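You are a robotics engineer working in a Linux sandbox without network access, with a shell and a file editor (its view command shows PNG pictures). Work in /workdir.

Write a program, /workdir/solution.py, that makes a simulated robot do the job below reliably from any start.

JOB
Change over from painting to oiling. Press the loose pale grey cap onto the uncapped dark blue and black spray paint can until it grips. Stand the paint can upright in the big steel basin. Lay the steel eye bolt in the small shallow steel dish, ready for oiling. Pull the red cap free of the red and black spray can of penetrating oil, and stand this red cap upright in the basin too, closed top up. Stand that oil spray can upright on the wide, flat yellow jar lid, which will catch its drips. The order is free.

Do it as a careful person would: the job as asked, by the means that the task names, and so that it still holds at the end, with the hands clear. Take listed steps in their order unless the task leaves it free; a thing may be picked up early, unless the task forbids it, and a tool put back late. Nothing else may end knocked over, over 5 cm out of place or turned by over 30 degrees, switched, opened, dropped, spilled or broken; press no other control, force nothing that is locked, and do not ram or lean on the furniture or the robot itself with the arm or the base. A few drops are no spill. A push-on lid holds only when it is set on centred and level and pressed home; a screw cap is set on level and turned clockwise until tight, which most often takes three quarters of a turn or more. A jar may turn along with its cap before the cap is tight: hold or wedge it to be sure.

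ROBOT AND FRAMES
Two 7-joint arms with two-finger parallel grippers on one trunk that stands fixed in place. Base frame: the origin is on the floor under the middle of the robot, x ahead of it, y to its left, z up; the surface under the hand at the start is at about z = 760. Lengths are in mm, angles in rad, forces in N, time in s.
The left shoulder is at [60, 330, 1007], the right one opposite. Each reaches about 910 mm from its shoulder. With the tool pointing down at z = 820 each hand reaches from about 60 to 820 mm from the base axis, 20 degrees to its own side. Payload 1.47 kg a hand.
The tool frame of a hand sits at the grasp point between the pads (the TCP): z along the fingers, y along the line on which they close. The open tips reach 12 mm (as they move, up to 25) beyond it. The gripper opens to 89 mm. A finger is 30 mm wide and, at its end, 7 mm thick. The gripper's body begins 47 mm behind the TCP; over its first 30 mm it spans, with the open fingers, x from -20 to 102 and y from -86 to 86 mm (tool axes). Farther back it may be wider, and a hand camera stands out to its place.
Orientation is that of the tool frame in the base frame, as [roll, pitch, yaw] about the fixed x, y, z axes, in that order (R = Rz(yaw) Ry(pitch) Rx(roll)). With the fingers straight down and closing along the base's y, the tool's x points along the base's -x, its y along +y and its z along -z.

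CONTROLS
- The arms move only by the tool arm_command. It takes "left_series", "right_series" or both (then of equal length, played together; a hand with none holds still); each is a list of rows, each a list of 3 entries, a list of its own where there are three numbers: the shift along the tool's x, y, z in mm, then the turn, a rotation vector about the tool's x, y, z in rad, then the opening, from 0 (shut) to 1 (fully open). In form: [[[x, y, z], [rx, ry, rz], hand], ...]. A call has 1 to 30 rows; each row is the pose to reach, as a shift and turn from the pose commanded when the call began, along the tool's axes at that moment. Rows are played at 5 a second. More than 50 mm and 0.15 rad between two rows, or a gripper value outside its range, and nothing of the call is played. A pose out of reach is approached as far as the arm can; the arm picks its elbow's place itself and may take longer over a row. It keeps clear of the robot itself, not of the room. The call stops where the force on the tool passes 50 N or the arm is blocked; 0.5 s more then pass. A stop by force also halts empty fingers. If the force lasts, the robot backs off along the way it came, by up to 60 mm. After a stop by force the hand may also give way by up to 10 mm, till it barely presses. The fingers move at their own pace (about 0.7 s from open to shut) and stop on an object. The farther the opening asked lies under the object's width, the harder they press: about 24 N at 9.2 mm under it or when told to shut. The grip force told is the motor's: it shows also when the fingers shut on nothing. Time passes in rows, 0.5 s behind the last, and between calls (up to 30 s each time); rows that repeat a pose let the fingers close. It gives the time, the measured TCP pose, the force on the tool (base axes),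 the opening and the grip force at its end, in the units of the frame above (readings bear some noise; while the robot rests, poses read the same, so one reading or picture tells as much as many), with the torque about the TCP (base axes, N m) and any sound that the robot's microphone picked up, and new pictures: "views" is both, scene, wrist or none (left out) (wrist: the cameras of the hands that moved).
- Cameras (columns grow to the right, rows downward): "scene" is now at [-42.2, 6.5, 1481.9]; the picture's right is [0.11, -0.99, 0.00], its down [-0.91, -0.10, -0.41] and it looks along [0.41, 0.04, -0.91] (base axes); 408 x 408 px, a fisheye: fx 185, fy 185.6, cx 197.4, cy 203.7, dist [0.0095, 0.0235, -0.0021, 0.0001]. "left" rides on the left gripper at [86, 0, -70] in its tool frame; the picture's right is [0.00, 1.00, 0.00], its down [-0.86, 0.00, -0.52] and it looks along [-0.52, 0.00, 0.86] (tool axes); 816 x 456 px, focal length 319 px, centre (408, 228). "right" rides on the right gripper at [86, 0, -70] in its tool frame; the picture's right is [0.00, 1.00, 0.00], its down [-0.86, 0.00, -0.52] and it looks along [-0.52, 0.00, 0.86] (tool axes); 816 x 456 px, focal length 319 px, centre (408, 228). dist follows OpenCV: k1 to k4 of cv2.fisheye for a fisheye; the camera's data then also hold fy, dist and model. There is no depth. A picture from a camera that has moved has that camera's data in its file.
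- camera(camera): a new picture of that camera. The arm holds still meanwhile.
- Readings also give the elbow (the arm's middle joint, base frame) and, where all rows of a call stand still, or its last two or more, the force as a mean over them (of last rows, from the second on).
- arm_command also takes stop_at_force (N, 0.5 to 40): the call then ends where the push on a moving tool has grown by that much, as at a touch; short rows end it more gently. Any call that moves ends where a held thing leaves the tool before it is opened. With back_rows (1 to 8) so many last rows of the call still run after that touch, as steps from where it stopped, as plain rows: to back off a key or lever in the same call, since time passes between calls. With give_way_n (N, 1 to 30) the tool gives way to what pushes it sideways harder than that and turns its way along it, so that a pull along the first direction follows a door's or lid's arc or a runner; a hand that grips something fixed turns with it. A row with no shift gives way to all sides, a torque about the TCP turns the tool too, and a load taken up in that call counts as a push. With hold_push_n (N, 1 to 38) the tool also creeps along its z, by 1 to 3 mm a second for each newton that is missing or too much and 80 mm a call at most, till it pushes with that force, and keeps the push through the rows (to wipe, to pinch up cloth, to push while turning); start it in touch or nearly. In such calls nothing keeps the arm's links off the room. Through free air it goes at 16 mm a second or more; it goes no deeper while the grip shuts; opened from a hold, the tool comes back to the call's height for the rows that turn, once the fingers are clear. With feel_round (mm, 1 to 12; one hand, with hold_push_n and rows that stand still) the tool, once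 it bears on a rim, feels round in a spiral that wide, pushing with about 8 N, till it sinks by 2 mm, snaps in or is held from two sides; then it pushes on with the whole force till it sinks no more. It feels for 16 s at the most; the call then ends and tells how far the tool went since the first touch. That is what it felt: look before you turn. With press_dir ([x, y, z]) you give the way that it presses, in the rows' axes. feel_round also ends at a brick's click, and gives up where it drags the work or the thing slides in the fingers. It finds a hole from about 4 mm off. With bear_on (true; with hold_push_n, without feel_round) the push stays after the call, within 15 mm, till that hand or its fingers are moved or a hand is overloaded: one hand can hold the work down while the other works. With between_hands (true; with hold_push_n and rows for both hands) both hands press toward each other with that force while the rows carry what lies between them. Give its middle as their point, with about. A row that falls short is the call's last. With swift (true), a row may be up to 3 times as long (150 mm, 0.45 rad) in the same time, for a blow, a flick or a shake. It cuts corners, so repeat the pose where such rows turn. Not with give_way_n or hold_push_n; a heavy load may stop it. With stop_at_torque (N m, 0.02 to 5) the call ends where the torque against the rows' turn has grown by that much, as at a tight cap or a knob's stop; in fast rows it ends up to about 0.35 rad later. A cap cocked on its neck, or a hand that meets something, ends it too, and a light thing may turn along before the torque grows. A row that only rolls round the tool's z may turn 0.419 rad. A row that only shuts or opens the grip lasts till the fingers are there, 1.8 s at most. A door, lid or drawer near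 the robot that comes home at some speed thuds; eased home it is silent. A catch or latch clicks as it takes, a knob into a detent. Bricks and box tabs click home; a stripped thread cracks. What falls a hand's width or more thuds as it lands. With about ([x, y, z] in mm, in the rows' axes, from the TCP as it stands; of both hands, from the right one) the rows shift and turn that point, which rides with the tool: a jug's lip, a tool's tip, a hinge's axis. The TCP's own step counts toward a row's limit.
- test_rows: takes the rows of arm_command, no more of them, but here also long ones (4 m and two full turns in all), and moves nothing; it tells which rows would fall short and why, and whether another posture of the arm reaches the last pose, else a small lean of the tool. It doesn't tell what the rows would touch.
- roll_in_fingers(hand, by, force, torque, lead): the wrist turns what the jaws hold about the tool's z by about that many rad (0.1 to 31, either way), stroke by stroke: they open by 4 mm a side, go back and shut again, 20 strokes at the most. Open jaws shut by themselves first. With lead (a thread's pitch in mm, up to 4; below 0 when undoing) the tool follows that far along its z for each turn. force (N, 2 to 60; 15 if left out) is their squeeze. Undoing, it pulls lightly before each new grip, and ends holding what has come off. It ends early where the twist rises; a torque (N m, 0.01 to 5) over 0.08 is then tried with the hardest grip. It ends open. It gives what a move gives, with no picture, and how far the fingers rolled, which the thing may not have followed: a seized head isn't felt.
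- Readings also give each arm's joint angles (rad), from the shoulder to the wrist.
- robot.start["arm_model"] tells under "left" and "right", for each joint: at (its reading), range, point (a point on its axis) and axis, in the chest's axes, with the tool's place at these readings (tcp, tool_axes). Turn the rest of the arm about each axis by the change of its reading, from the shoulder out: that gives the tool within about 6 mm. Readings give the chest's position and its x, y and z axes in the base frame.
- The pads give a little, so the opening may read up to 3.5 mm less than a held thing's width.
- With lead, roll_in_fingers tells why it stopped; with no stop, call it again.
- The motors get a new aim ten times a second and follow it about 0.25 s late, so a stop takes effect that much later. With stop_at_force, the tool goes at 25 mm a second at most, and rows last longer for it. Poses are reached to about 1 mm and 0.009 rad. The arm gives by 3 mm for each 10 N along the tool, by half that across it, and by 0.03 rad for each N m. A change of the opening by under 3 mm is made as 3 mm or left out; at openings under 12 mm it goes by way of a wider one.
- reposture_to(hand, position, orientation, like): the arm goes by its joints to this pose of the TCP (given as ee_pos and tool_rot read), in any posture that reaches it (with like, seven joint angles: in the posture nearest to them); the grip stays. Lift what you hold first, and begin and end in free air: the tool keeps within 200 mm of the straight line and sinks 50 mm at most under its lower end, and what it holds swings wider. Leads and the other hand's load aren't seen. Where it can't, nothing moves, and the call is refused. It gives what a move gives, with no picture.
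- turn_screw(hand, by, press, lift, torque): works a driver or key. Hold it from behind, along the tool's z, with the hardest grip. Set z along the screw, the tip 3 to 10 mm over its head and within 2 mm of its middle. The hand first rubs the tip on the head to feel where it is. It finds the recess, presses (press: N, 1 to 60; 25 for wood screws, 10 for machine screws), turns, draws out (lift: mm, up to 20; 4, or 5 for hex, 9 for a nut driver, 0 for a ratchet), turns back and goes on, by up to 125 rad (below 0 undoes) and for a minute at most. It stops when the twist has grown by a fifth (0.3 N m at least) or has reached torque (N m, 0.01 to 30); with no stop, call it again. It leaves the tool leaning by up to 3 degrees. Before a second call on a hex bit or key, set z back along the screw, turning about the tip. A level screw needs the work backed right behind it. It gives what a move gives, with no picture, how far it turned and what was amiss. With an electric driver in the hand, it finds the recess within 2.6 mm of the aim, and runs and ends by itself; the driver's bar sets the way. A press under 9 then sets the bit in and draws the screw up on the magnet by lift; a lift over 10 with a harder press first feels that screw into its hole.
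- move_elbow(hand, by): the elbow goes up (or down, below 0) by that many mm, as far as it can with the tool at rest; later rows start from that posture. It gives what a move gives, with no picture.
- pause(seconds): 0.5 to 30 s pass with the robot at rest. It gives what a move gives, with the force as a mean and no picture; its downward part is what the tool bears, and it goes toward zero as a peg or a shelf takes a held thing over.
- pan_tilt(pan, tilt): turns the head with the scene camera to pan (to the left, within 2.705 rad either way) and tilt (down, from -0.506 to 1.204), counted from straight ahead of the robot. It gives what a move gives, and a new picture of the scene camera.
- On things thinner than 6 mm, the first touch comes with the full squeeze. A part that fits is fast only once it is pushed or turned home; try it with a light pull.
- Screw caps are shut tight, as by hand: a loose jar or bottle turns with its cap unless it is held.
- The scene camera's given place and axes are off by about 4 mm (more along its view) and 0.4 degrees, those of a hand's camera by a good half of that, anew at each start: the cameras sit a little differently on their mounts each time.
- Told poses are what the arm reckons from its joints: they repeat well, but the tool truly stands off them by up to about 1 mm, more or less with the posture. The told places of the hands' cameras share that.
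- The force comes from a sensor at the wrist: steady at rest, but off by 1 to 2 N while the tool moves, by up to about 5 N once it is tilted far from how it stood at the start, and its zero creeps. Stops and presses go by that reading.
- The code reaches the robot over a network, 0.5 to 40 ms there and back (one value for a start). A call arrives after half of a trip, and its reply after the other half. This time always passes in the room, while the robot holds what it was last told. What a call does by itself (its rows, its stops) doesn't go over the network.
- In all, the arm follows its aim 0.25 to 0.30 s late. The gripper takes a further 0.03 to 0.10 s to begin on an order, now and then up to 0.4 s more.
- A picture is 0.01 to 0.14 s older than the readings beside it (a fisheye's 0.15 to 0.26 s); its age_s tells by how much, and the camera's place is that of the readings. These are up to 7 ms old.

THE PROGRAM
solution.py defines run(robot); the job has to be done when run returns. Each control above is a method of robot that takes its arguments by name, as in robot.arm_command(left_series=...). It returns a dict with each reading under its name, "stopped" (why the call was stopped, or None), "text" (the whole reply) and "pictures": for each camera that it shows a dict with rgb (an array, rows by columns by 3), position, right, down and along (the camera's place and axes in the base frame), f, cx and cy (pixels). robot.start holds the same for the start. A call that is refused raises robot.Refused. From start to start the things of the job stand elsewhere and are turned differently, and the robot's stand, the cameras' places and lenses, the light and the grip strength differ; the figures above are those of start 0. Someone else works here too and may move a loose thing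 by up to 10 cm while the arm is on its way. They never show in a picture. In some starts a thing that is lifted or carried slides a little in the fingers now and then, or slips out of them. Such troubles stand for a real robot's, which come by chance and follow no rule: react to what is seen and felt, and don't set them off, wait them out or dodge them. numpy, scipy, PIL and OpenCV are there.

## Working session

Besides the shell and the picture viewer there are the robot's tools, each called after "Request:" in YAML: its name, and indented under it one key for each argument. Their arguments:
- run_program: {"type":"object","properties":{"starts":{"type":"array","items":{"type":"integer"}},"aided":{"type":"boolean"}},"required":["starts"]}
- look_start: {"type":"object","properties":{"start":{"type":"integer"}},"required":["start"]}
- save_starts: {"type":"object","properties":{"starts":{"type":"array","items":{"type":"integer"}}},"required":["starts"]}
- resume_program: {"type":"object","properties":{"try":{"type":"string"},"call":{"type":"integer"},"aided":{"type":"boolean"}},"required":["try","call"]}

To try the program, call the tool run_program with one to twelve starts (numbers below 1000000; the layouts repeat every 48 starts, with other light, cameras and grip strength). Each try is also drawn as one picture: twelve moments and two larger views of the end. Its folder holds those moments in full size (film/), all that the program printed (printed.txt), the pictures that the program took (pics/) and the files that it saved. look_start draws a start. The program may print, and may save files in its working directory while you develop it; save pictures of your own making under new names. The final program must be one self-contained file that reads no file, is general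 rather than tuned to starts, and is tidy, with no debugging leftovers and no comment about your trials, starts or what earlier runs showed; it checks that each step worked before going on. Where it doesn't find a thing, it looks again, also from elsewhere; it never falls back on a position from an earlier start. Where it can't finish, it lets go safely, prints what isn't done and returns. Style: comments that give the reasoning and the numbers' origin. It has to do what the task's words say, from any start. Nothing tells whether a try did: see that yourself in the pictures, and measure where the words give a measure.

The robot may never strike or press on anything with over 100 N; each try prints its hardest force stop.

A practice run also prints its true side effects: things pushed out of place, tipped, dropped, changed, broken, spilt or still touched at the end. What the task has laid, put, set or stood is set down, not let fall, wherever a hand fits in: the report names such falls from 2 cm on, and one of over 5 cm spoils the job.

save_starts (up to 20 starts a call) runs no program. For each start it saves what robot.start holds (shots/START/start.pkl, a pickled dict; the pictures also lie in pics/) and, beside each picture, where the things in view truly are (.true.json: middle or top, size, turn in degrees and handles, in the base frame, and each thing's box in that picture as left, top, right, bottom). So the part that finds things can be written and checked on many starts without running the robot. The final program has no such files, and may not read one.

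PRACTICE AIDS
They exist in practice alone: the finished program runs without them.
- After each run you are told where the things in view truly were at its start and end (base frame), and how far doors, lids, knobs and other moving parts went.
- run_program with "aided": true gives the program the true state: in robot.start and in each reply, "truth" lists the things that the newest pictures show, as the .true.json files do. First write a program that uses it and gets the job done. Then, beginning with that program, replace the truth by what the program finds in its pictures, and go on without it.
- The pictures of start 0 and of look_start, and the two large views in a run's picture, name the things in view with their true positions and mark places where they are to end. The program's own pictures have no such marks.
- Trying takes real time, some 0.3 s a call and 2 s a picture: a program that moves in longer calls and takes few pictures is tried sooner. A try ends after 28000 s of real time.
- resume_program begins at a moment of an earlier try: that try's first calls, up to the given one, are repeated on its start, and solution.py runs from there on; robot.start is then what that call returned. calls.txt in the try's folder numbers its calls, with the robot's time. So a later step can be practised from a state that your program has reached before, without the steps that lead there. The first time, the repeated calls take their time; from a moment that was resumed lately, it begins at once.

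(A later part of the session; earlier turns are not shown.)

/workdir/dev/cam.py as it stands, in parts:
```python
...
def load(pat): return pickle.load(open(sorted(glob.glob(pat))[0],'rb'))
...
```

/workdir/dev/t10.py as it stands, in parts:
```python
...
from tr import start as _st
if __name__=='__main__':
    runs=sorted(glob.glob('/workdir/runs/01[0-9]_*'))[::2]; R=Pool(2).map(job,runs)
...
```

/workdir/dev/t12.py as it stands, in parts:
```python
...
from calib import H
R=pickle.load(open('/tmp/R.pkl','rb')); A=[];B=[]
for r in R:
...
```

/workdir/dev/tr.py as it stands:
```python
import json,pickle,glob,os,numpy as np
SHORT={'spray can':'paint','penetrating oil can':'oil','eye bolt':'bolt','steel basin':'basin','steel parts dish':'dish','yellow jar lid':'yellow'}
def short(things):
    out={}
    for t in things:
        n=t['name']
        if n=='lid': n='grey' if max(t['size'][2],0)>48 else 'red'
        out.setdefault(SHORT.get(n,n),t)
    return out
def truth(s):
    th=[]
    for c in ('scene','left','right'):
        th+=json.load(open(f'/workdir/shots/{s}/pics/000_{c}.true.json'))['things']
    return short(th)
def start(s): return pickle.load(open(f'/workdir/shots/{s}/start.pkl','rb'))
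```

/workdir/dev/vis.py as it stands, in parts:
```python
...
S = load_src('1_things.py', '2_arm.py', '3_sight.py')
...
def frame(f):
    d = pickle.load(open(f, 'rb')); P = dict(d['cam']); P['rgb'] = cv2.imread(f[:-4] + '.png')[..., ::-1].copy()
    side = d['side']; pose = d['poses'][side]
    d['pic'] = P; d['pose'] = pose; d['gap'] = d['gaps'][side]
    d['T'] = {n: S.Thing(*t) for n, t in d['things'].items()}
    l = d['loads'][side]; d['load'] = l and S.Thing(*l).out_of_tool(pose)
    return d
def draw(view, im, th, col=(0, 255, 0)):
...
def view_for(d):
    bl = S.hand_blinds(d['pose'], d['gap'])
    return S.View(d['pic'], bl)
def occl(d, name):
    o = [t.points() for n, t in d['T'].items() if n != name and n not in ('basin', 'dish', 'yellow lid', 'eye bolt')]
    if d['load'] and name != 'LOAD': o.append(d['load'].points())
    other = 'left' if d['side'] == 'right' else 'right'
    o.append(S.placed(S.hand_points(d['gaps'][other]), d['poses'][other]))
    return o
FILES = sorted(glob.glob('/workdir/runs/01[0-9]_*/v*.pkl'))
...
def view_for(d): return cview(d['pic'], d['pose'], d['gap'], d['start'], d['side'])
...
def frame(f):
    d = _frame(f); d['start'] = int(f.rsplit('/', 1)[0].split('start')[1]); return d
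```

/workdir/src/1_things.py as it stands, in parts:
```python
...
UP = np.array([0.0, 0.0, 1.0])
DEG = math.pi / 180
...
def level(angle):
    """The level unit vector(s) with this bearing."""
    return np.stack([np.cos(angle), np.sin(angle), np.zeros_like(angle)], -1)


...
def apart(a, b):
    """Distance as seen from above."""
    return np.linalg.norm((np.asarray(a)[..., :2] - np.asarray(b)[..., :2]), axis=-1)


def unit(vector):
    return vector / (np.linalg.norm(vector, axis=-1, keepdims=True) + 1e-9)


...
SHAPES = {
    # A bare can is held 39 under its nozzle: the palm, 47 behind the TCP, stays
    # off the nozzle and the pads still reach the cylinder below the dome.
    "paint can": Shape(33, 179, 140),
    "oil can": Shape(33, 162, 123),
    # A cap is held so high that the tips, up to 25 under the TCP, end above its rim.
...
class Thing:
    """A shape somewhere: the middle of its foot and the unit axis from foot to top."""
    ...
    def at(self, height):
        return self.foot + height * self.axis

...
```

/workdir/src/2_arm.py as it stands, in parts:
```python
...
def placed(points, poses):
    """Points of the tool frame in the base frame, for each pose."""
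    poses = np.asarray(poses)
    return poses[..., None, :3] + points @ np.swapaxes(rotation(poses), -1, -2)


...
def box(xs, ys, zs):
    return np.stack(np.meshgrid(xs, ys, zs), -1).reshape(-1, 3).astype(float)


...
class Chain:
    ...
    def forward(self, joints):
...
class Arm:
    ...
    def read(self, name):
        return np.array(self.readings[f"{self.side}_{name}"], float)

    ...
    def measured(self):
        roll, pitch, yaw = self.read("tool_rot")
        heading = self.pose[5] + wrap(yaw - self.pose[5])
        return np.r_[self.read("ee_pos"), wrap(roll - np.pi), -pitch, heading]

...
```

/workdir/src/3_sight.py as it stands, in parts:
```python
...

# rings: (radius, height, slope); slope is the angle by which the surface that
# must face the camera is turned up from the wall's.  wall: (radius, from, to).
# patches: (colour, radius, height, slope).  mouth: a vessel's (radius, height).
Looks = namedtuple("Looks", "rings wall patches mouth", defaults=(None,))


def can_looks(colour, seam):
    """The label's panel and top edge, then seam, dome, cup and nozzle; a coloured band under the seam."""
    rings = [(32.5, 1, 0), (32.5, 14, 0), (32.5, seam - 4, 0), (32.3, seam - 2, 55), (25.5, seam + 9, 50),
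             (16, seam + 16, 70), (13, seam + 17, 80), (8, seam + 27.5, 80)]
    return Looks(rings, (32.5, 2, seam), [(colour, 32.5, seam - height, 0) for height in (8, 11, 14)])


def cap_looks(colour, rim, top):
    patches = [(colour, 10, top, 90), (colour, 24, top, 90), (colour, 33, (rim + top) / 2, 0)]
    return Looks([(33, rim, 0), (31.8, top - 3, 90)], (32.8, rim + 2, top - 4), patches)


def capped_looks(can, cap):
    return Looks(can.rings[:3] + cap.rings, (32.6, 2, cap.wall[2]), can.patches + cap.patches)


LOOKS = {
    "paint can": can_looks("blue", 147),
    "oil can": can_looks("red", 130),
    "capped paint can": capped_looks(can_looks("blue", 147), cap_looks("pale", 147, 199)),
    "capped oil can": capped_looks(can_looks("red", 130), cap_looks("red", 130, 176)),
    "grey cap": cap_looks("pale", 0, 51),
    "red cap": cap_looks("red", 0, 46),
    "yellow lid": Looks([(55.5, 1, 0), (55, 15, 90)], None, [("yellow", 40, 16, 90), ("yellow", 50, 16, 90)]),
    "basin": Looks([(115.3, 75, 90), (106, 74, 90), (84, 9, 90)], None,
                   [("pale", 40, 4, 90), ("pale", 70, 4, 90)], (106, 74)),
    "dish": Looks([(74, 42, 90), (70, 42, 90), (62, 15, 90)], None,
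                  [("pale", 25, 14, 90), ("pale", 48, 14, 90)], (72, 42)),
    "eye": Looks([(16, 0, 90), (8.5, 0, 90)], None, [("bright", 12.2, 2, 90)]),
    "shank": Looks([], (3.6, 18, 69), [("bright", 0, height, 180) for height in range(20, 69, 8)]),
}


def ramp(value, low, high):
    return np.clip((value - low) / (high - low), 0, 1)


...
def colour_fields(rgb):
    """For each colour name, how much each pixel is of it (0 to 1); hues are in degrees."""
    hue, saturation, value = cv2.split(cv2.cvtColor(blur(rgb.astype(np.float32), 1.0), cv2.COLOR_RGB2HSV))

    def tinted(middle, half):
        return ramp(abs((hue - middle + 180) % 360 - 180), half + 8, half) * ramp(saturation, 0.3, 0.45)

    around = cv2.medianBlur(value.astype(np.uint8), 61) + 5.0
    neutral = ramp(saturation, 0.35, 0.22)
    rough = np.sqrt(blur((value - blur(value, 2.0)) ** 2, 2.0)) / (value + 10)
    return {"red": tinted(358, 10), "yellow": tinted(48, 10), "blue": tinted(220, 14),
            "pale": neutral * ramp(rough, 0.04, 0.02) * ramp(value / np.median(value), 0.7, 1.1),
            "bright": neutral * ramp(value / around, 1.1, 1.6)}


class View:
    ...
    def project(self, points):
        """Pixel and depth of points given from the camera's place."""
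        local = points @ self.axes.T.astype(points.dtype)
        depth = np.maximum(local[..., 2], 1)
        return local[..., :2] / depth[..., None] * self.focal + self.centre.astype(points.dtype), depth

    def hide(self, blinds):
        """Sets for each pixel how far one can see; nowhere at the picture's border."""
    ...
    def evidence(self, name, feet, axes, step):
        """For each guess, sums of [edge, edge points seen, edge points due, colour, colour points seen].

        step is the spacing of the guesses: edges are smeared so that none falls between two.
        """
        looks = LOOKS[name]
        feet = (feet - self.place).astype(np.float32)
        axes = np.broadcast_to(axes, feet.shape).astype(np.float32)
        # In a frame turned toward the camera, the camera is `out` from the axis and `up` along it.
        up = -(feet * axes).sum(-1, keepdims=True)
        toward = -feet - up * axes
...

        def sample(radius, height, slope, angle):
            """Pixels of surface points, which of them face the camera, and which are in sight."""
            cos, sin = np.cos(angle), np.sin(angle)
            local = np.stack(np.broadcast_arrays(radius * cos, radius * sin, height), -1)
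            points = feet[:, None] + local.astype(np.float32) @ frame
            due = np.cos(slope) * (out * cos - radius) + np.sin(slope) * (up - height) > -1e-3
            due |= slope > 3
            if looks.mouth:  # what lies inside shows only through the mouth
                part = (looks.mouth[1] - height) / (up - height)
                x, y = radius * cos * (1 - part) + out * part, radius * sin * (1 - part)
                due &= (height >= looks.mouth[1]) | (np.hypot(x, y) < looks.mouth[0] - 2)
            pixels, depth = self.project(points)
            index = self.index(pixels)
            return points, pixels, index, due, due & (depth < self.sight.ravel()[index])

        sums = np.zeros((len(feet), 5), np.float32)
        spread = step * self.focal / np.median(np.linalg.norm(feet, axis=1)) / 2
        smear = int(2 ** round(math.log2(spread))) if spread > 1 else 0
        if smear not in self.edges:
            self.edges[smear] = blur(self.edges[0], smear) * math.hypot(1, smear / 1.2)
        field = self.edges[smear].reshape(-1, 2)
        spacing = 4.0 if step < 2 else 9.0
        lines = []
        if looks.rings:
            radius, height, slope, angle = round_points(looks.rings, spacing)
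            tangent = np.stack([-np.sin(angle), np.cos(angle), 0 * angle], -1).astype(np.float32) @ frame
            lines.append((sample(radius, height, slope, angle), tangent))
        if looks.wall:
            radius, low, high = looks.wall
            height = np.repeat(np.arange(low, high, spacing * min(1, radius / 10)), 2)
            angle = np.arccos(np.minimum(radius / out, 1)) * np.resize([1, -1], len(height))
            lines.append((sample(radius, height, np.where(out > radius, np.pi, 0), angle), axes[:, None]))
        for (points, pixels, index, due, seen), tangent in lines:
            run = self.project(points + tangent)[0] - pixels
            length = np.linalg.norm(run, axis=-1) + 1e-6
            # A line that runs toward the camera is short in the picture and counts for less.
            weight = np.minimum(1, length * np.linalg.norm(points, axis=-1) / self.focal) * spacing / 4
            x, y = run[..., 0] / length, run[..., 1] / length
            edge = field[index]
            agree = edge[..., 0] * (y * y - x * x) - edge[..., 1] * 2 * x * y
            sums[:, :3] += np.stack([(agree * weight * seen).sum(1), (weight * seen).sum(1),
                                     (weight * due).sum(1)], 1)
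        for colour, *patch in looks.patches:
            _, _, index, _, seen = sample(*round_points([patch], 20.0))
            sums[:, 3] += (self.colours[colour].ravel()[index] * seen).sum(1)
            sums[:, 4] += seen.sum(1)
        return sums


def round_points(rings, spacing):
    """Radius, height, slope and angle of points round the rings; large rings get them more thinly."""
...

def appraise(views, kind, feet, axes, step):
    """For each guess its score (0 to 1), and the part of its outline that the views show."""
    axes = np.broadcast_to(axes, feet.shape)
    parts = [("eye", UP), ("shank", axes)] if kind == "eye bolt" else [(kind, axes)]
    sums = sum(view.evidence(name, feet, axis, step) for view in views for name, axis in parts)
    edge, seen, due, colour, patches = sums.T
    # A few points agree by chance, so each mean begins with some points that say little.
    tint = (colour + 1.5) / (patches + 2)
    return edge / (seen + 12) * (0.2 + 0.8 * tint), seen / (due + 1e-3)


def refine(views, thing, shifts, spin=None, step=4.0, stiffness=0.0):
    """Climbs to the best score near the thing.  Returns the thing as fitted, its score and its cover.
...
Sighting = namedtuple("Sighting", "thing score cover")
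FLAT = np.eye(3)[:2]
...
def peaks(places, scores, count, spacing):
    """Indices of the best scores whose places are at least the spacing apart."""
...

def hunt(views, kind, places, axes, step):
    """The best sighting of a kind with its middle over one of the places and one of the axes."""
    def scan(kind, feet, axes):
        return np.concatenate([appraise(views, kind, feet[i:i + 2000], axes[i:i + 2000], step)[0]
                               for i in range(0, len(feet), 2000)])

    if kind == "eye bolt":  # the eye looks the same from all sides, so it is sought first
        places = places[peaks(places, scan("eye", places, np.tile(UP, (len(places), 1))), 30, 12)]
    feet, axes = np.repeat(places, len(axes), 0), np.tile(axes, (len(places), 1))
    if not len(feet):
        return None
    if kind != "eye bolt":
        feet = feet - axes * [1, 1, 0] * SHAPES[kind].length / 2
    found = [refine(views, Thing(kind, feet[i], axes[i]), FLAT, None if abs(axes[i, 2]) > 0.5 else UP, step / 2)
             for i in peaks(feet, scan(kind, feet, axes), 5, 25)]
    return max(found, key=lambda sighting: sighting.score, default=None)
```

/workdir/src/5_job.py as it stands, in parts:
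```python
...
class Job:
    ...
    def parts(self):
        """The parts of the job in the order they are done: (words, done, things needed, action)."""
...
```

View /workdir/dev/m1.png

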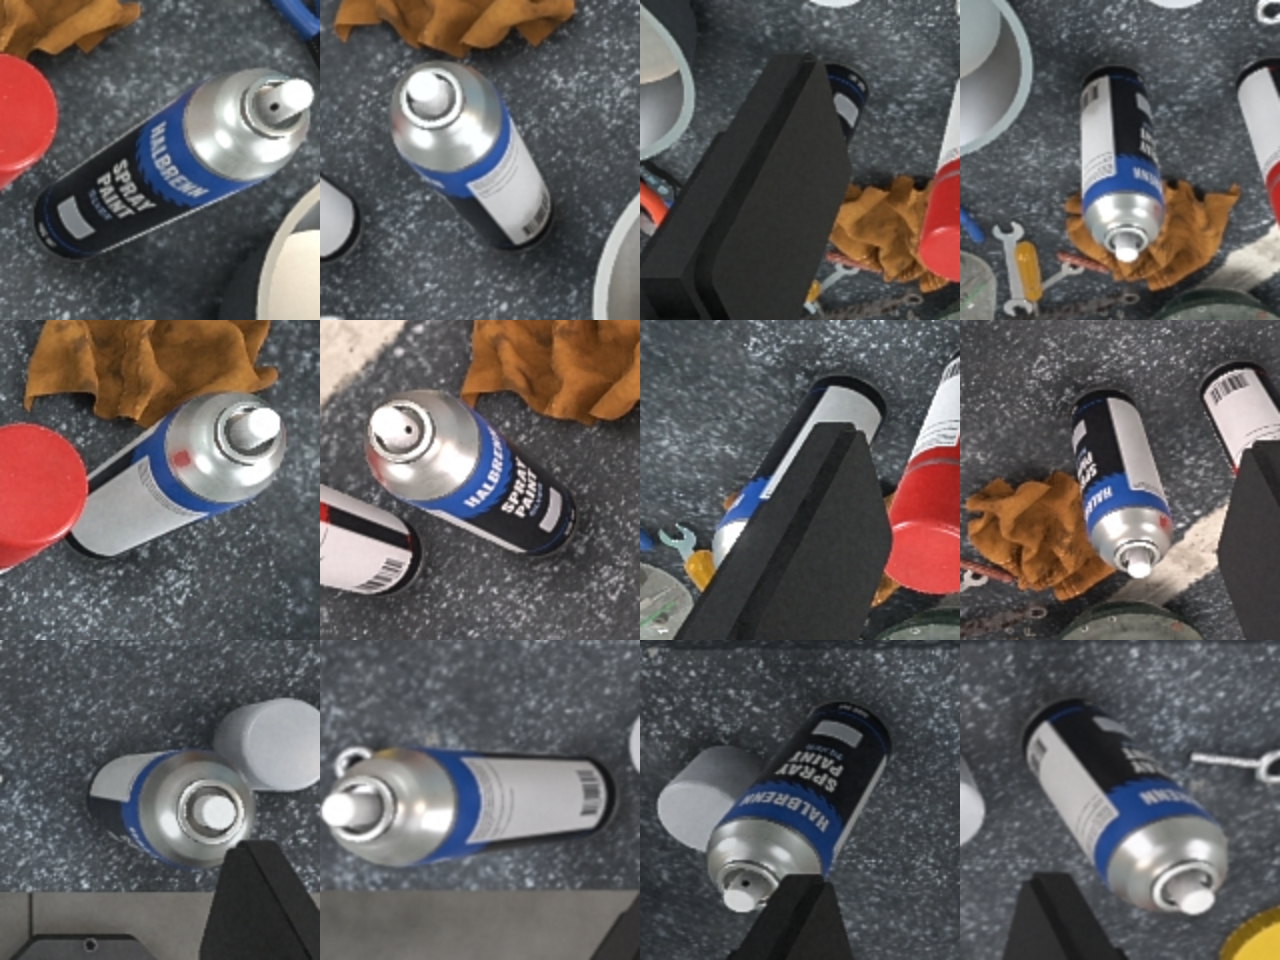

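```bash
cd /workdir && python - <<'E'
s=open('src/3_sight.py').read()
s=s.replace('''    return Looks(rings, (32.5, 2, seam), [(colour, 32.5, seam - height, 0) for height in (8, 11, 14)])
''','''    band = [(32.5, seam - height, 0) for height in (8, 11, 14)]
    return Looks(rings, (32.5, 2, seam), {colour: band, "steel": [(22, seam + 12, 60), (4, seam + 31, 90)]})
''')
s=s.replace('''    patches = [(colour, 10, top, 90), (colour, 24, top, 90), (colour, 33, (rim + top) / 2, 0)]
''','''    patches = {colour: [(10, top, 90), (24, top, 90), (33, (rim + top) / 2, 0)]}
''')
s=s.replace('''    return Looks(can.rings[:3] + cap.rings, (32.6, 2, cap.wall[2]), can.patches + cap.patches)
''','''    (band_colour, band), (cap_colour, top) = next(iter(can.patches.items())), *cap.patches.items()
    return Looks(can.rings[:3] + cap.rings, (32.6, 2, cap.wall[2]), can.patches + cap.patches)
''') if 0 else s
open('/tmp/x.py','w').write(s)
E
python - <<'E'
s=open('/workdir/src/3_sight.py').read()
a=s.index('# rings: (radius'); b=s.index('def ramp')
s=s[:a]+'''# rings: (radius, height, slope); slope is the angle by which the surface that
# must face the camera is turned up from the wall's.  wall: (radius, from, to).
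# patches: up to two of (colour, rings that have it).  mouth: a vessel's (radius, height).
Looks = namedtuple("Looks", "rings wall patches mouth", defaults=(None,))


def can_looks(colour, seam):
    """The foot and the label's two edges, then seam, dome, cup and nozzle."""
    rings = [(32.5, 1, 0), (32.5, 14, 0), (32.5, seam - 4, 0), (32.3, seam - 2, 55), (25.5, seam + 9, 50),
             (16, seam + 16, 70), (13, seam + 17, 80), (8, seam + 27.5, 80)]
    band = [(32.5, seam - depth, 0) for depth in (8, 11, 14)]
    dome = [(22, seam + 12, 60), (4, seam + 31, 90)]
    return Looks(rings, (32.5, 2, seam), [(colour, band), ("steel", dome)])


def cap_looks(colour, rim, top):
    skin = [(10, top, 90), (24, top, 90), (33, (rim + top) / 2, 0)]
    return Looks([(33, rim, 0), (31.8, top - 3, 90)], (32.8, rim + 2, top - 4), [(colour, skin)])


def capped_looks(can, cap):
    return Looks(can.rings[:3] + cap.rings, (32.6, 2, cap.wall[2]), can.patches[:1] + cap.patches)


LOOKS = {
    "paint can": can_looks("blue", 147),
    "oil can": can_looks("red", 130),
    "capped paint can": capped_looks(can_looks("blue", 147), cap_looks("pale", 147, 199)),
    "capped oil can": capped_looks(can_looks("red", 130), cap_looks("red", 130, 176)),
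    "grey cap": cap_looks("pale", 0, 51),
    "red cap": cap_looks("red", 0, 46),
    "yellow lid": Looks([(55.5, 1, 0), (55, 15, 90)], None, [("yellow", [(40, 16, 90), (50, 16, 90)])]),
    "basin": Looks([(115.3, 75, 90), (106, 74, 90), (84, 9, 90)], None,
                   [("pale", [(40, 4, 90), (70, 4, 90)])], (106, 74)),
    "dish": Looks([(74, 42, 90), (70, 42, 90), (62, 15, 90)], None,
                  [("pale", [(25, 14, 90), (48, 14, 90)])], (72, 42)),
    "eye": Looks([(16, 0, 90), (8.5, 0, 90)], None, [("bright", [(12.2, 2, 90)])]),
    "shank": Looks([], (3.6, 18, 69), [("bright", [(0, height, 180) for height in range(20, 69, 8)])]),
}


'''+s[b:]
s=s.replace('''            "bright": neutral * ramp(value / around, 1.1, 1.6)}''','''            "steel": neutral * ramp(value / np.median(value), 0.9, 1.3),
            "bright": neutral * ramp(value / around, 1.1, 1.6)}''')
s=s.replace('''        """For each guess, sums of [edge, edge points seen, edge points due, colour, colour points seen].
''','''        """For each guess the sums [edge, points seen, points due], then [colour, points seen] twice.
''')
s=s.replace("sums = np.zeros((len(feet), 5), np.float32)","sums = np.zeros((len(feet), 7), np.float32)")
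s=s.replace('''        for colour, *patch in looks.patches:
            _, _, index, _, seen = sample(*round_points([patch], 20.0))
            sums[:, 3] += (self.colours[colour].ravel()[index] * seen).sum(1)
            sums[:, 4] += seen.sum(1)
''','''        for column, (colour, rings) in zip((3, 5), looks.patches):
            _, _, index, _, seen = sample(*round_points(rings, 20.0))
            sums[:, column] = (self.colours[colour].ravel()[index] * seen).sum(1)
            sums[:, column + 1] = seen.sum(1)
''')
s=s.replace('''    edge, seen, due, colour, patches = sums.T
    # A few points agree by chance, so each mean begins with some points that say little.
    tint = (colour + 1.5) / (patches + 2)
    return edge / (seen + 12) * (0.2 + 0.8 * tint), seen / (due + 1e-3)
''','''    edge, seen, due = sums.T[:3]
    # A few points agree by chance, so each mean begins with some points that say little.
    tints = ramp((sums[:, 3::2] + 1.2) / (sums[:, 4::2] + 2), -0.1, 0.7)[:, :len(LOOKS[parts[0][0]].patches)]
    return edge / (seen + 12) * tints.prod(1), seen / (due + 1e-3)
''')
open('/workdir/src/3_sight.py','w').write(s)
E
cd dev && python t6.py && python t10.py
```

```text
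659 31.974844694137573
basin             d>  0 n= 30 err [3.1 5.3 6.  6. ] score [0.24 0.27 0.3  0.4  0.5 ]
basin             d>300 n=161 err [ 3.6  6.8 14.3 18.9] score [0.3  0.41 0.5  0.69 0.82]
capped oil can    d>  0 n= 67 err [2.4 4.6 6.1 6.3] score [0.25 0.26 0.32 0.45 0.55]
capped oil can    d>300 n= 50 err [ 3.2  5.6 10.8 11.7] score [0.4  0.43 0.44 0.49 0.55]
capped paint can  d>  0 n= 70 err [2.4 4.  5.6 6.3] score [0.17 0.19 0.26 0.49 0.61]
capped paint can  d>300 n= 38 err [ 3.3  5.1 10.9 13.2] score [0.08 0.1  0.12 0.32 0.57]
dish              d>  0 n= 58 err [1.5 3.3 4.8 5.9] score [0.31 0.33 0.37 0.45 0.5 ]
dish              d>300 n=115 err [2.5 5.1 6.7 7.2] score [0.25 0.37 0.42 0.47 0.53]
eye bolt          d>  0 n= 85 err [1.6 3.4 4.2 4.3] score [0.36 0.36 0.45 0.54 0.62]
eye bolt          d>300 n=282 err [2.4 4.8 8.6 9.7] score [0.1  0.11 0.22 0.56 0.67]
grey cap          d>  0 n= 39 err [1.9 4.2 6.4 6.8] score [0.44 0.45 0.48 0.6  0.69]
grey cap          d>300 n=121 err [ 2.5  5.3  9.3 12.6] score [0.36 0.42 0.49 0.61 0.72]
oil can           d>  0 n= 46 err [1.5 3.2 5.3 5.7] score [0.12 0.15 0.19 0.38 0.45]
oil can           d>300 n= 43 err [2.3 4.5 5.1 5.1] score [0.16 0.16 0.27 0.41 0.5 ]
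paint can         d>  0 n= 53 err [ 2.3  6.5 14.8 17.1] score [0.27 0.34 0.39 0.47 0.49]
paint can         d>300 n= 63 err [ 4.1  7.  17.6 28.9] score [0.15 0.37 0.4  0.46 0.51]
red cap           d>  0 n= 34 err [1.9 3.5 4.8 5.1] score [0.42 0.42 0.44 0.53 0.64]
red cap           d>300 n=147 err [ 2.6  4.8  6.7 18.8] score [0.21 0.31 0.47 0.59 0.66]
yellow lid        d>  0 n= 45 err [1.6 2.7 3.2 3.3] score [0.48 0.48 0.51 0.57 0.64]
yellow lid        d>300 n=213 err [ 2.3  3.9 10.6 14.5] score [0.36 0.44 0.57 0.64 0.7 ]
basin t 1.0
  err [3.5 3.4 3.4 4.  1.  4.6 3.4 2.2]
  sc  [0.43 0.54 0.54 0.48 0.66 0.39 0.47 0.6 ]
  fp  [0.18 0.2  0.2  0.2  0.22 0.18 0.21 0.17] [880. 704.]
dish t 0.8
  err [4.3 3.2 3.2 2.5 5.4 2.1 3.6 1.8]
  sc  [0.37 0.4  0.4  0.38 0.4  0.39 0.42 0.41]
  fp  [0.2  0.18 0.18 0.17 0.18 0.17 0.11 0.2 ] [242. 588.]
yellow lid t 0.5
  err [2.1 2.5 2.5 2.1 1.6 2.7 4.  1.5]
  sc  [0.52 0.48 0.48 0.43 0.6  0.47 0.48 0.7 ]
  fp  [0.22 0.13 0.13 0.11 0.1  0.11 0.13 0.23] [ 76. 316.]
oil can t 1.3
  err [2.8 1.4 1.4 3.2 6.8 8.6 3.5 1.5]
  sc  [0.4  0.37 0.37 0.38 0.38 0.34 0.38 0.51]
  fp  [0.23 0.18 0.18 0.26 0.16 0.2  0.15 0.23] [ 882. -525.]
paint can t 1.5
  err [3.2 1.6 1.6 3.6 4.  3.4 3.  3. ]
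  sc  [0.34 0.23 0.23 0.32 0.27 0.3  0.33 0.39]
  fp  [0.25 0.19 0.19 0.26 0.18 0.19 0.16 0.23] [ 882. -525.]
grey cap t 0.5
  err [1.8 1.6 1.6 2.5 1.6 2.5 1.5 1. ]
  sc  [0.49 0.47 0.47 0.43 0.55 0.46 0.53 0.69]
  fp  [0.21 0.17 0.17 0.21 0.21 0.18 0.14 0.25] [ 98. 172.]
eye bolt t 1.1
  err [3.  1.7 1.7 2.3 1.5 3.6 3.1 0.7]
  sc  [0.42 0.44 0.44 0.48 0.47 0.54 0.58 0.66]
  fp  [0.34 0.26 0.26 0.3  0.35 0.41 0.34 0.4 ] [ 891. -132.]
```

```bash
cd /workdir/dev && cat > t14.py <<'E'
from vis import *
R=pickle.load(open('/tmp/R.pkl','rb')); ims=[]
for k,cnt in (('capped paint can',6),('oil can',6),('eye bolt',6),('paint can',2),('red cap',2),('basin',1),('dish',1)):
    bad=sorted([r for r in R if r[7]>0.5 and r[2]==k],key=lambda r:r[6])[:cnt*2:2]
    for r in bad:
        d=frame(r[0]); v=view_for(d); im=d['pic']['rgb'][...,::-1].copy(); v.hide(occl(d,r[1]))
        e=v.evidence(k if k!='eye bolt' else 'eye',r[3][None],S.UP,1)[0]
        c=v.project(d['T'][r[1]].at(d['T'][r[1]].shape.length*0.7)-v.place)[0].astype(int); h=int(np.clip(v.focal*(90 if k!='eye bolt' else 50)/r[8],40,200)); x=np.clip(c[0]-h,0,816-2*h); y=np.clip(c[1]-h,0,456-2*h)
        im=cv2.resize(im[y:y+2*h,x:x+2*h],(230,230)); cv2.putText(im,f'{r[0][-14:-4]} s{r[6]:.2f} c{r[7]:.2f}',(2,12),0,0.4,(0,255,255))
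        cv2.putText(im,f'e{e[0]/(e[1]+12):.2f} {e[3]:.0f}/{e[4]:.0f} {e[5]:.0f}/{e[6]:.0f} d{r[8]:.0f}',(2,225),0,0.4,(0,255,255)); ims.append(im)
cv2.imwrite('m1.png',np.vstack([np.hstack(ims[i:i+6]) for i in(0,6,12,18)]))
E
python t14.py
```

```text
(no output)
```

View /workdir/dev/m1.png

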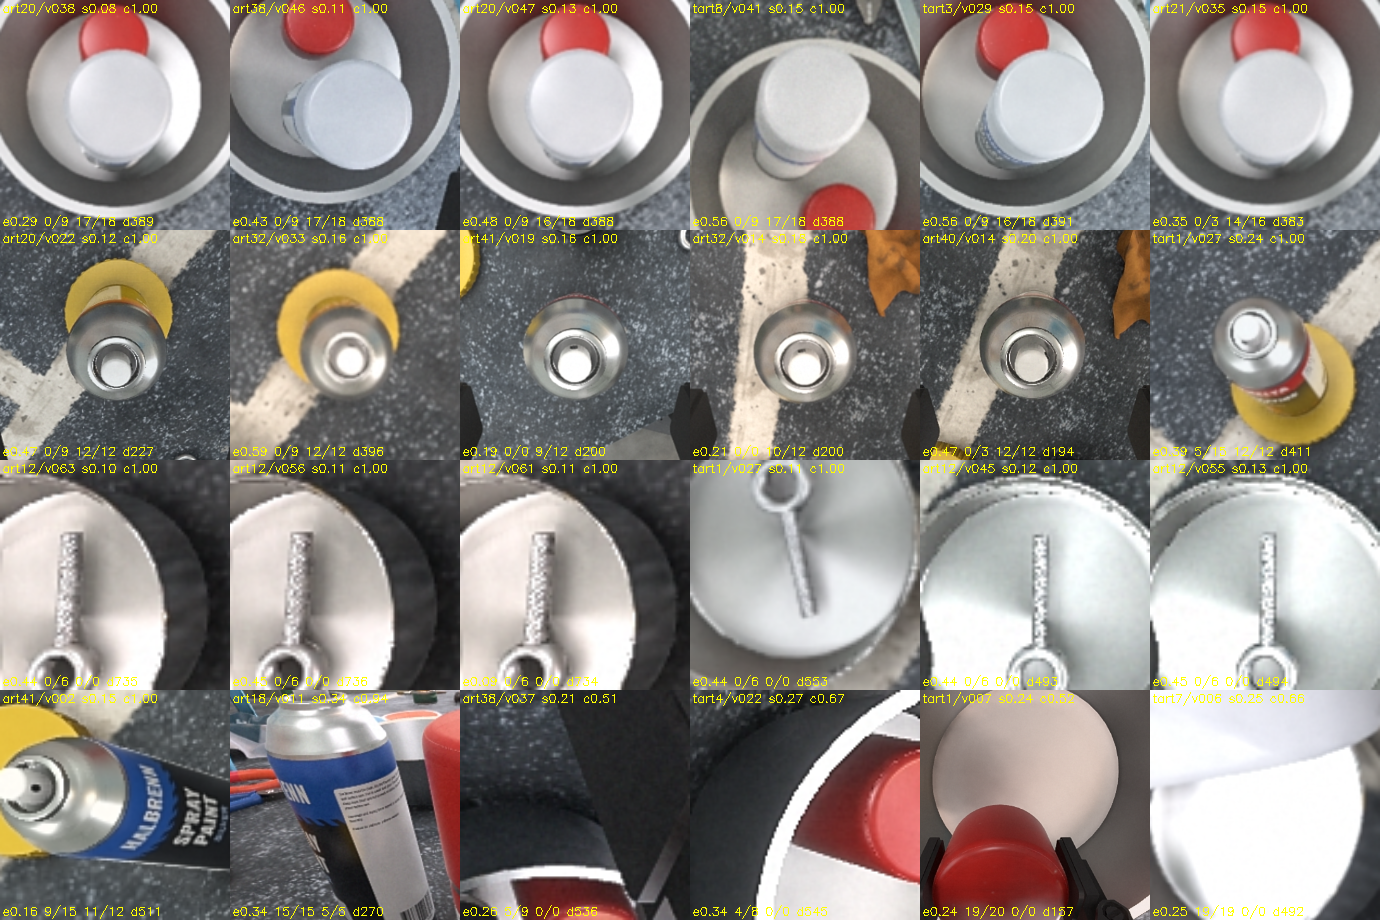

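```bash
cd /workdir && python - <<'E'
s=open('/workdir/src/3_sight.py').read()
old=s[s.index('        def sample(radius'):s.index('        sums = np.zeros((len(feet), 7)')]
new='''        def sample(radius, height, slope, angle):
            """Surface points, their pixels, how squarely they face the camera, and which are in sight."""
            cos, sin = np.cos(angle), np.sin(angle)
            local = np.stack(np.broadcast_arrays(radius * cos, radius * sin, height), -1)
            points = feet[:, None] + local.astype(np.float32) @ frame
            facing = (np.cos(slope) * (out * cos - radius) + np.sin(slope) * (up - height)) / np.hypot(out, up - height)
            facing = np.where(slope > 3, 1, facing)
            if looks.mouth:  # what lies inside shows only through the mouth
                part = (looks.mouth[1] - height) / (up - height)
                x, y = radius * cos * (1 - part) + out * part, radius * sin * (1 - part)
                facing *= (height >= looks.mouth[1]) | (np.hypot(x, y) < looks.mouth[0] - 2)
            pixels, depth = self.project(points)
            index = self.index(pixels)
            return points, pixels, index, facing, (facing > 0) & (depth < self.sight.ravel()[index])

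'''
s=s.replace(old,new)
s=s.replace("for (points, pixels, index, due, seen), tangent in lines:","for (points, pixels, index, facing, seen), tangent in lines:")
s=s.replace("(weight * due).sum(1)], 1)","(weight * (facing > 0)).sum(1)], 1)")
s=s.replace('''            _, _, index, _, seen = sample(*round_points(rings, 20.0))
            sums[:, column] = (self.colours[colour].ravel()[index] * seen).sum(1)
            sums[:, column + 1] = seen.sum(1)
''','''            _, _, index, facing, seen = sample(*round_points(rings, 20.0))
            weight = seen * ramp(facing, 0.2, 0.5)  # at a grazing angle paint mirrors the room
            sums[:, column] = (self.colours[colour].ravel()[index] * weight).sum(1)
            sums[:, column + 1] = weight.sum(1)
''')
s=s.replace("around = cv2.medianBlur(value.astype(np.uint8), 61) + 5.0","around = np.minimum(cv2.medianBlur(value.astype(np.uint8), 61), 1.1 * np.median(value)) + 5.0")
s=s.replace("np.where(out > radius, np.pi, 0)","np.where(out > radius, np.pi, 0)")
s=s.replace('''def appraise(''','''def thing_blinds(thing):
    """A vessel hides things only with its wall, which is taken in twelve staves."""
    if thing.shape.walls:
        rim = thing.shape.radius * level(np.arange(13) * 30 * DEG)
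        wall = thing.foot + np.stack([0.75 * rim, 0.95 * rim + thing.shape.length * UP], 1)
        return [wall[i:i + 2].reshape(-1, 3) for i in range(12)]
    return [thing.points()] if thing.shape.radius == 33 else []


def arm_blinds(arm):
    """The hand, its load, and the wrist and forearm, which are about 50 in radius."""
    joints = arm.chain.forward(arm.read("joint angles")[None])[2][0]
    ball = 55 * unit(box([-1, 0, 1], [-1, 0, 1], [-1, 0, 1]))
    links = [np.vstack([joints[a] + ball, joints[b] + ball]) for a, b in ((3, 4), (4, 6))]
    return links + [placed(arm.points(), arm.measured())]


def appraise(''')
open('/workdir/src/3_sight.py','w').write(s)
s=open('/workdir/dev/vis.py').read()
s=s.replace("o = [t.points() for n, t in d['T'].items() if n != name and n not in ('basin', 'dish', 'yellow lid', 'eye bolt')]","o = [b for n, t in d['T'].items() if n != name for b in S.thing_blinds(t)]")
open('/workdir/dev/vis.py','w').write(s)
E
cd dev && python t6.py && python t14.py
```

```text
659 31.416858911514282
basin             d>  0 n= 30 err [3.1 5.3 6.  6. ] score [0.24 0.27 0.3  0.4  0.5 ]
basin             d>300 n=161 err [ 3.6  6.8 14.3 18.9] score [0.3  0.41 0.5  0.69 0.82]
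capped oil can    d>  0 n= 67 err [2.3 3.6 5.4 6.3] score [0.34 0.37 0.42 0.48 0.55]
capped oil can    d>300 n= 50 err [ 3.2  4.8 10.6 11.3] score [0.41 0.43 0.45 0.51 0.56]
capped paint can  d>  0 n= 70 err [2.5 5.  6.4 6.7] score [0.28 0.29 0.39 0.53 0.61]
capped paint can  d>300 n= 35 err [3.1 4.6 6.  6.5] score [0.25 0.26 0.37 0.49 0.57]
dish              d>  0 n= 58 err [1.5 3.3 4.8 5.9] score [0.31 0.33 0.37 0.45 0.5 ]
dish              d>300 n=115 err [2.5 5.1 6.7 7.2] score [0.25 0.37 0.42 0.47 0.53]
eye bolt          d>  0 n= 85 err [1.7 3.7 4.4 4.8] score [0.41 0.45 0.49 0.54 0.62]
eye bolt          d>300 n=283 err [2.4 4.7 8.6 9.7] score [0.4  0.42 0.46 0.56 0.67]
grey cap          d>  0 n= 39 err [1.9 4.2 6.4 6.8] score [0.44 0.45 0.48 0.6  0.69]
grey cap          d>300 n=121 err [ 2.5  5.3  9.3 12.6] score [0.36 0.44 0.5  0.65 0.73]
oil can           d>  0 n= 46 err [1.4 3.  4.1 4.7] score [0.36 0.36 0.36 0.41 0.45]
oil can           d>300 n= 43 err [2.3 4.4 5.  5.1] score [0.37 0.37 0.39 0.48 0.53]
paint can         d>  0 n= 53 err [ 2.3  6.5 14.8 17.1] score [0.34 0.36 0.4  0.47 0.49]
paint can         d>300 n= 63 err [ 4.2  7.3 16.7 28.9] score [0.16 0.37 0.42 0.49 0.53]
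red cap           d>  0 n= 34 err [1.9 3.5 4.8 5.1] score [0.42 0.42 0.44 0.53 0.64]
red cap           d>300 n=139 err [2.6 5.2 6.1 6.7] score [0.45 0.47 0.53 0.6  0.66]
yellow lid        d>  0 n= 45 err [1.6 2.7 3.2 3.3] score [0.48 0.48 0.51 0.57 0.64]
yellow lid        d>300 n=213 err [ 2.3  3.9 10.6 14.5] score [0.36 0.44 0.57 0.64 0.7 ]
```

View /workdir/dev/m1.png

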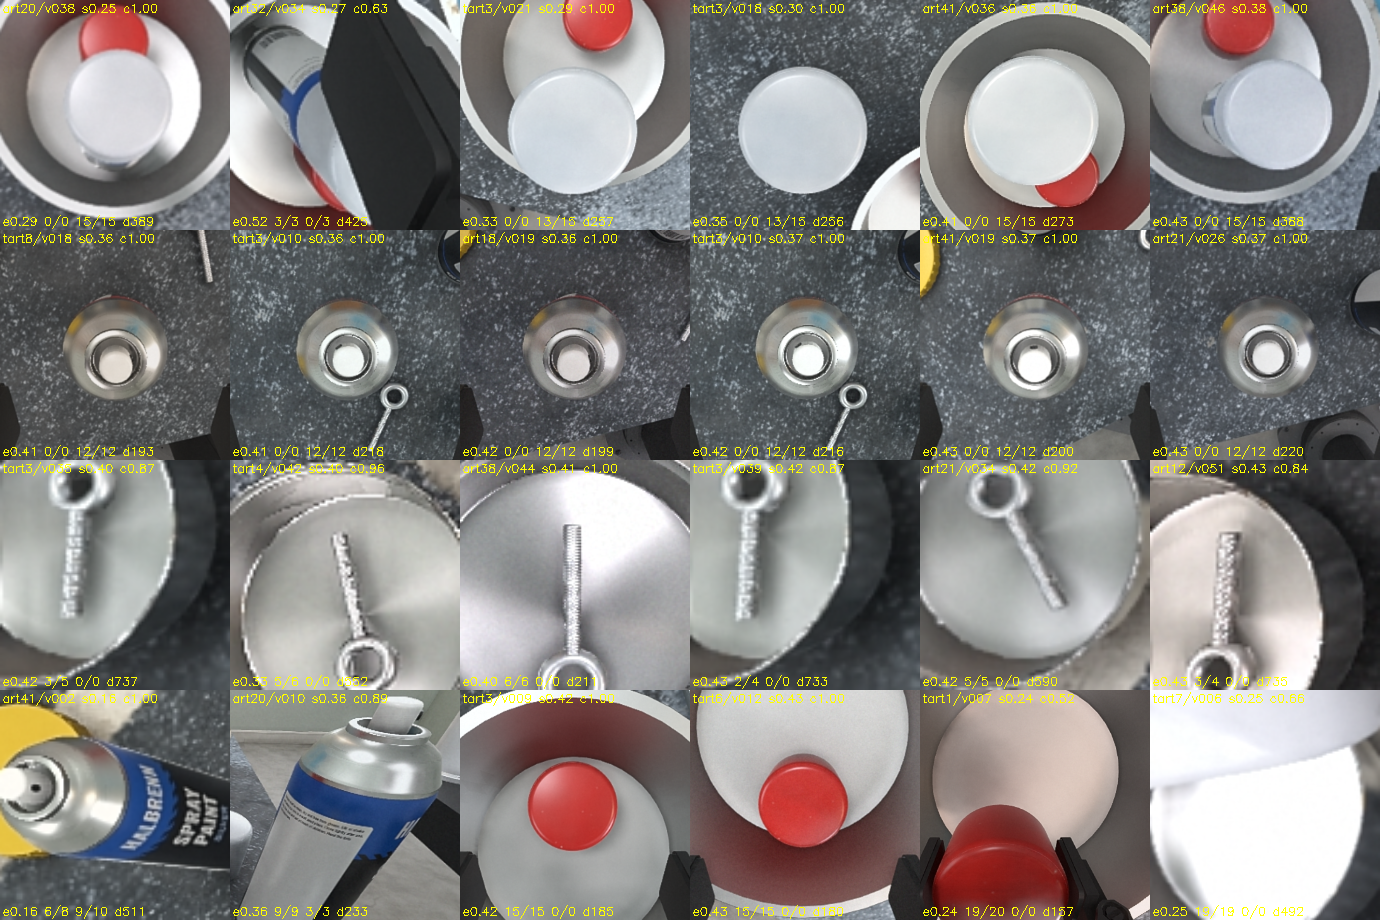

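```bash
cd /workdir && python - <<'E'
s=open('/workdir/src/3_sight.py').read()
a=s.index('def hunt(')
s=s[:a]+'''def hunt(views, kind, places, axes, step):
    """The best sighting of a kind with its middle over one of the places and one of the axes."""
    def scan(kind, feet, axes):
        scores, covers = np.hstack([appraise(views, kind, feet[i:i + 2000], axes[i:i + 2000], step)
                                    for i in range(0, len(feet), 2000)])
        return scores * (covers * len(views) > 0.4)

    best = Sighting(None, 0.0, 0.0)
    if kind == "eye bolt" and len(places):  # the eye looks the same from all sides, so it is sought first
        places = places[peaks(places, scan("eye", places, np.tile(UP, (len(places), 1))), 30, 12)]
    if not len(places):
        return best
    feet, axes = np.repeat(places, len(axes), 0), np.tile(axes, (len(places), 1))
    if kind != "eye bolt":
        feet = feet - axes * [1, 1, 0] * SHAPES[kind].length / 2
    for i in peaks(feet, scan(kind, feet, axes), 6, 25):
        # Each camera is a little off in its own way, so each view is fitted alone.
        fits = [settle(view, Thing(kind, feet[i], axes[i]), step / 2) for view in views]
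        fits = [fit for fit in fits if fit.cover > ENOUGH_COVER]
        if fits and np.mean([fit.score for fit in fits]) > best.score:
            best = max(fits, key=lambda fit: fit.score)._replace(score=np.mean([fit.score for fit in fits]))
    return best


def settle(view, thing, step=4.0):
    """The best fit of a resting thing near its place; one that lies may also turn."""
    if appraise([view], thing.kind, thing.foot[None], thing.axis, step)[1][0] < 0.2:
        return Sighting(thing, 0.0, 0.0)
    return refine([view], thing, FLAT, None if abs(thing.axis[2]) > 0.5 else UP, step)


ENOUGH_COVER = 0.5
'''
open('/workdir/src/3_sight.py','w').write(s)
E
cd dev && cat > t15.py <<'E'
from vis import *
from multiprocessing import Pool
cv2.setNumThreads(1)
KINDS=('basin','dish','yellow lid','oil can','capped oil can','paint can','capped paint can','grey cap','red cap','eye bolt')
def job(f):
    d=frame(f); v=view_for(d); T=d['T']; out=[]
    if d['load'] is not None or d['pose'][2]<1000: return out
    for k in KINDS:
        n=k.replace('capped ',''); step=4 if n=='eye bolt' else 8
        v.hide(occl(d,n)); th=T.get(n)
        g=S.box(np.arange(150,960,step),np.arange(-500,750,step),[764. if n=='eye bolt' else 760.])
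        axes=S.level(np.arange(36)*10*S.DEG) if n=='eye bolt' else S.UP[None]
        far=np.all([S.apart(g,o.foot)>o.shape.radius+S.SHAPES[k].radius-5+(40 if o is th else 0) for o in T.values()],0)
        b=S.hunt([v],k,g[far],axes,step)
        if b.thing: out.append((f,k,b.score,b.cover,b.thing.foot,b.thing.axis))
    return out
if __name__=='__main__':
    F=[f for f in FILES if int(f[-7:-4])<3 or hash(f[-7:])%1==0][::5]
    R=sum(Pool(2).map(job,F),[]); pickle.dump(R,open('/tmp/FP.pkl','wb')); ims=[]
    for k in KINDS:
        r=sorted([x for x in R if x[1]==k],key=lambda x:-x[2]); print(k,len(r),np.array([x[2] for x in r[:12]]))
        for x in r[:(6 if k=='eye bolt' else 2)]:
            d=frame(x[0]); v=view_for(d); im=d['pic']['rgb'][...,::-1].copy(); th=S.Thing(k,x[4],x[5]); draw(v,im,th)
            dist=np.linalg.norm(th.middle-v.place); c=v.project(th.middle-v.place)[0].astype(int); h=int(np.clip(v.focal*(130 if k!='eye bolt' else 70)/dist,40,200)); X=np.clip(c[0]-h,0,816-2*h); y=np.clip(c[1]-h,0,456-2*h)
            im=cv2.resize(im[y:y+2*h,X:X+2*h],(230,230)); cv2.putText(im,f'{k} s{x[2]:.2f} c{x[3]:.2f}',(2,12),0,0.4,(0,255,255)); ims.append(im)
    cv2.imwrite('m1.png',np.vstack([np.hstack(ims[i:i+6]) for i in(0,6,12,18)]))
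E
time python t15.py
```

```text
basin 37 [0.23 0.23 0.19 0.14 0.14 0.14 0.14 0.13 0.13 0.12 0.12 0.12]
dish 43 [0.28 0.28 0.26 0.24 0.22 0.2  0.17 0.17 0.16 0.15 0.14 0.14]
yellow lid 44 [0.14 0.13 0.12 0.12 0.11 0.11 0.11 0.1  0.1  0.1  0.1  0.09]
oil can 45 [0.16 0.13 0.12 0.11 0.1  0.1  0.09 0.09 0.09 0.08 0.08 0.07]
capped oil can 37 [0.12 0.11 0.11 0.1  0.09 0.09 0.09 0.08 0.08 0.07 0.07 0.07]
paint can 45 [0.15 0.13 0.12 0.11 0.1  0.1  0.09 0.09 0.09 0.09 0.09 0.08]
capped paint can 40 [0.14 0.11 0.11 0.1  0.1  0.1  0.1  0.1  0.1  0.09 0.09 0.09]
grey cap 45 [0.32 0.31 0.3  0.28 0.28 0.28 0.28 0.27 0.26 0.26 0.26 0.25]
red cap 45 [0.22 0.21 0.21 0.19 0.18 0.18 0.17 0.16 0.15 0.14 0.14 0.14]
eye bolt 45 [0.56 0.52 0.52 0.51 0.51 0.46 0.46 0.44 0.44 0.43 0.43 0.42]
real	1m0.311s
user	1m54.198s
sys	0m0.943s
```

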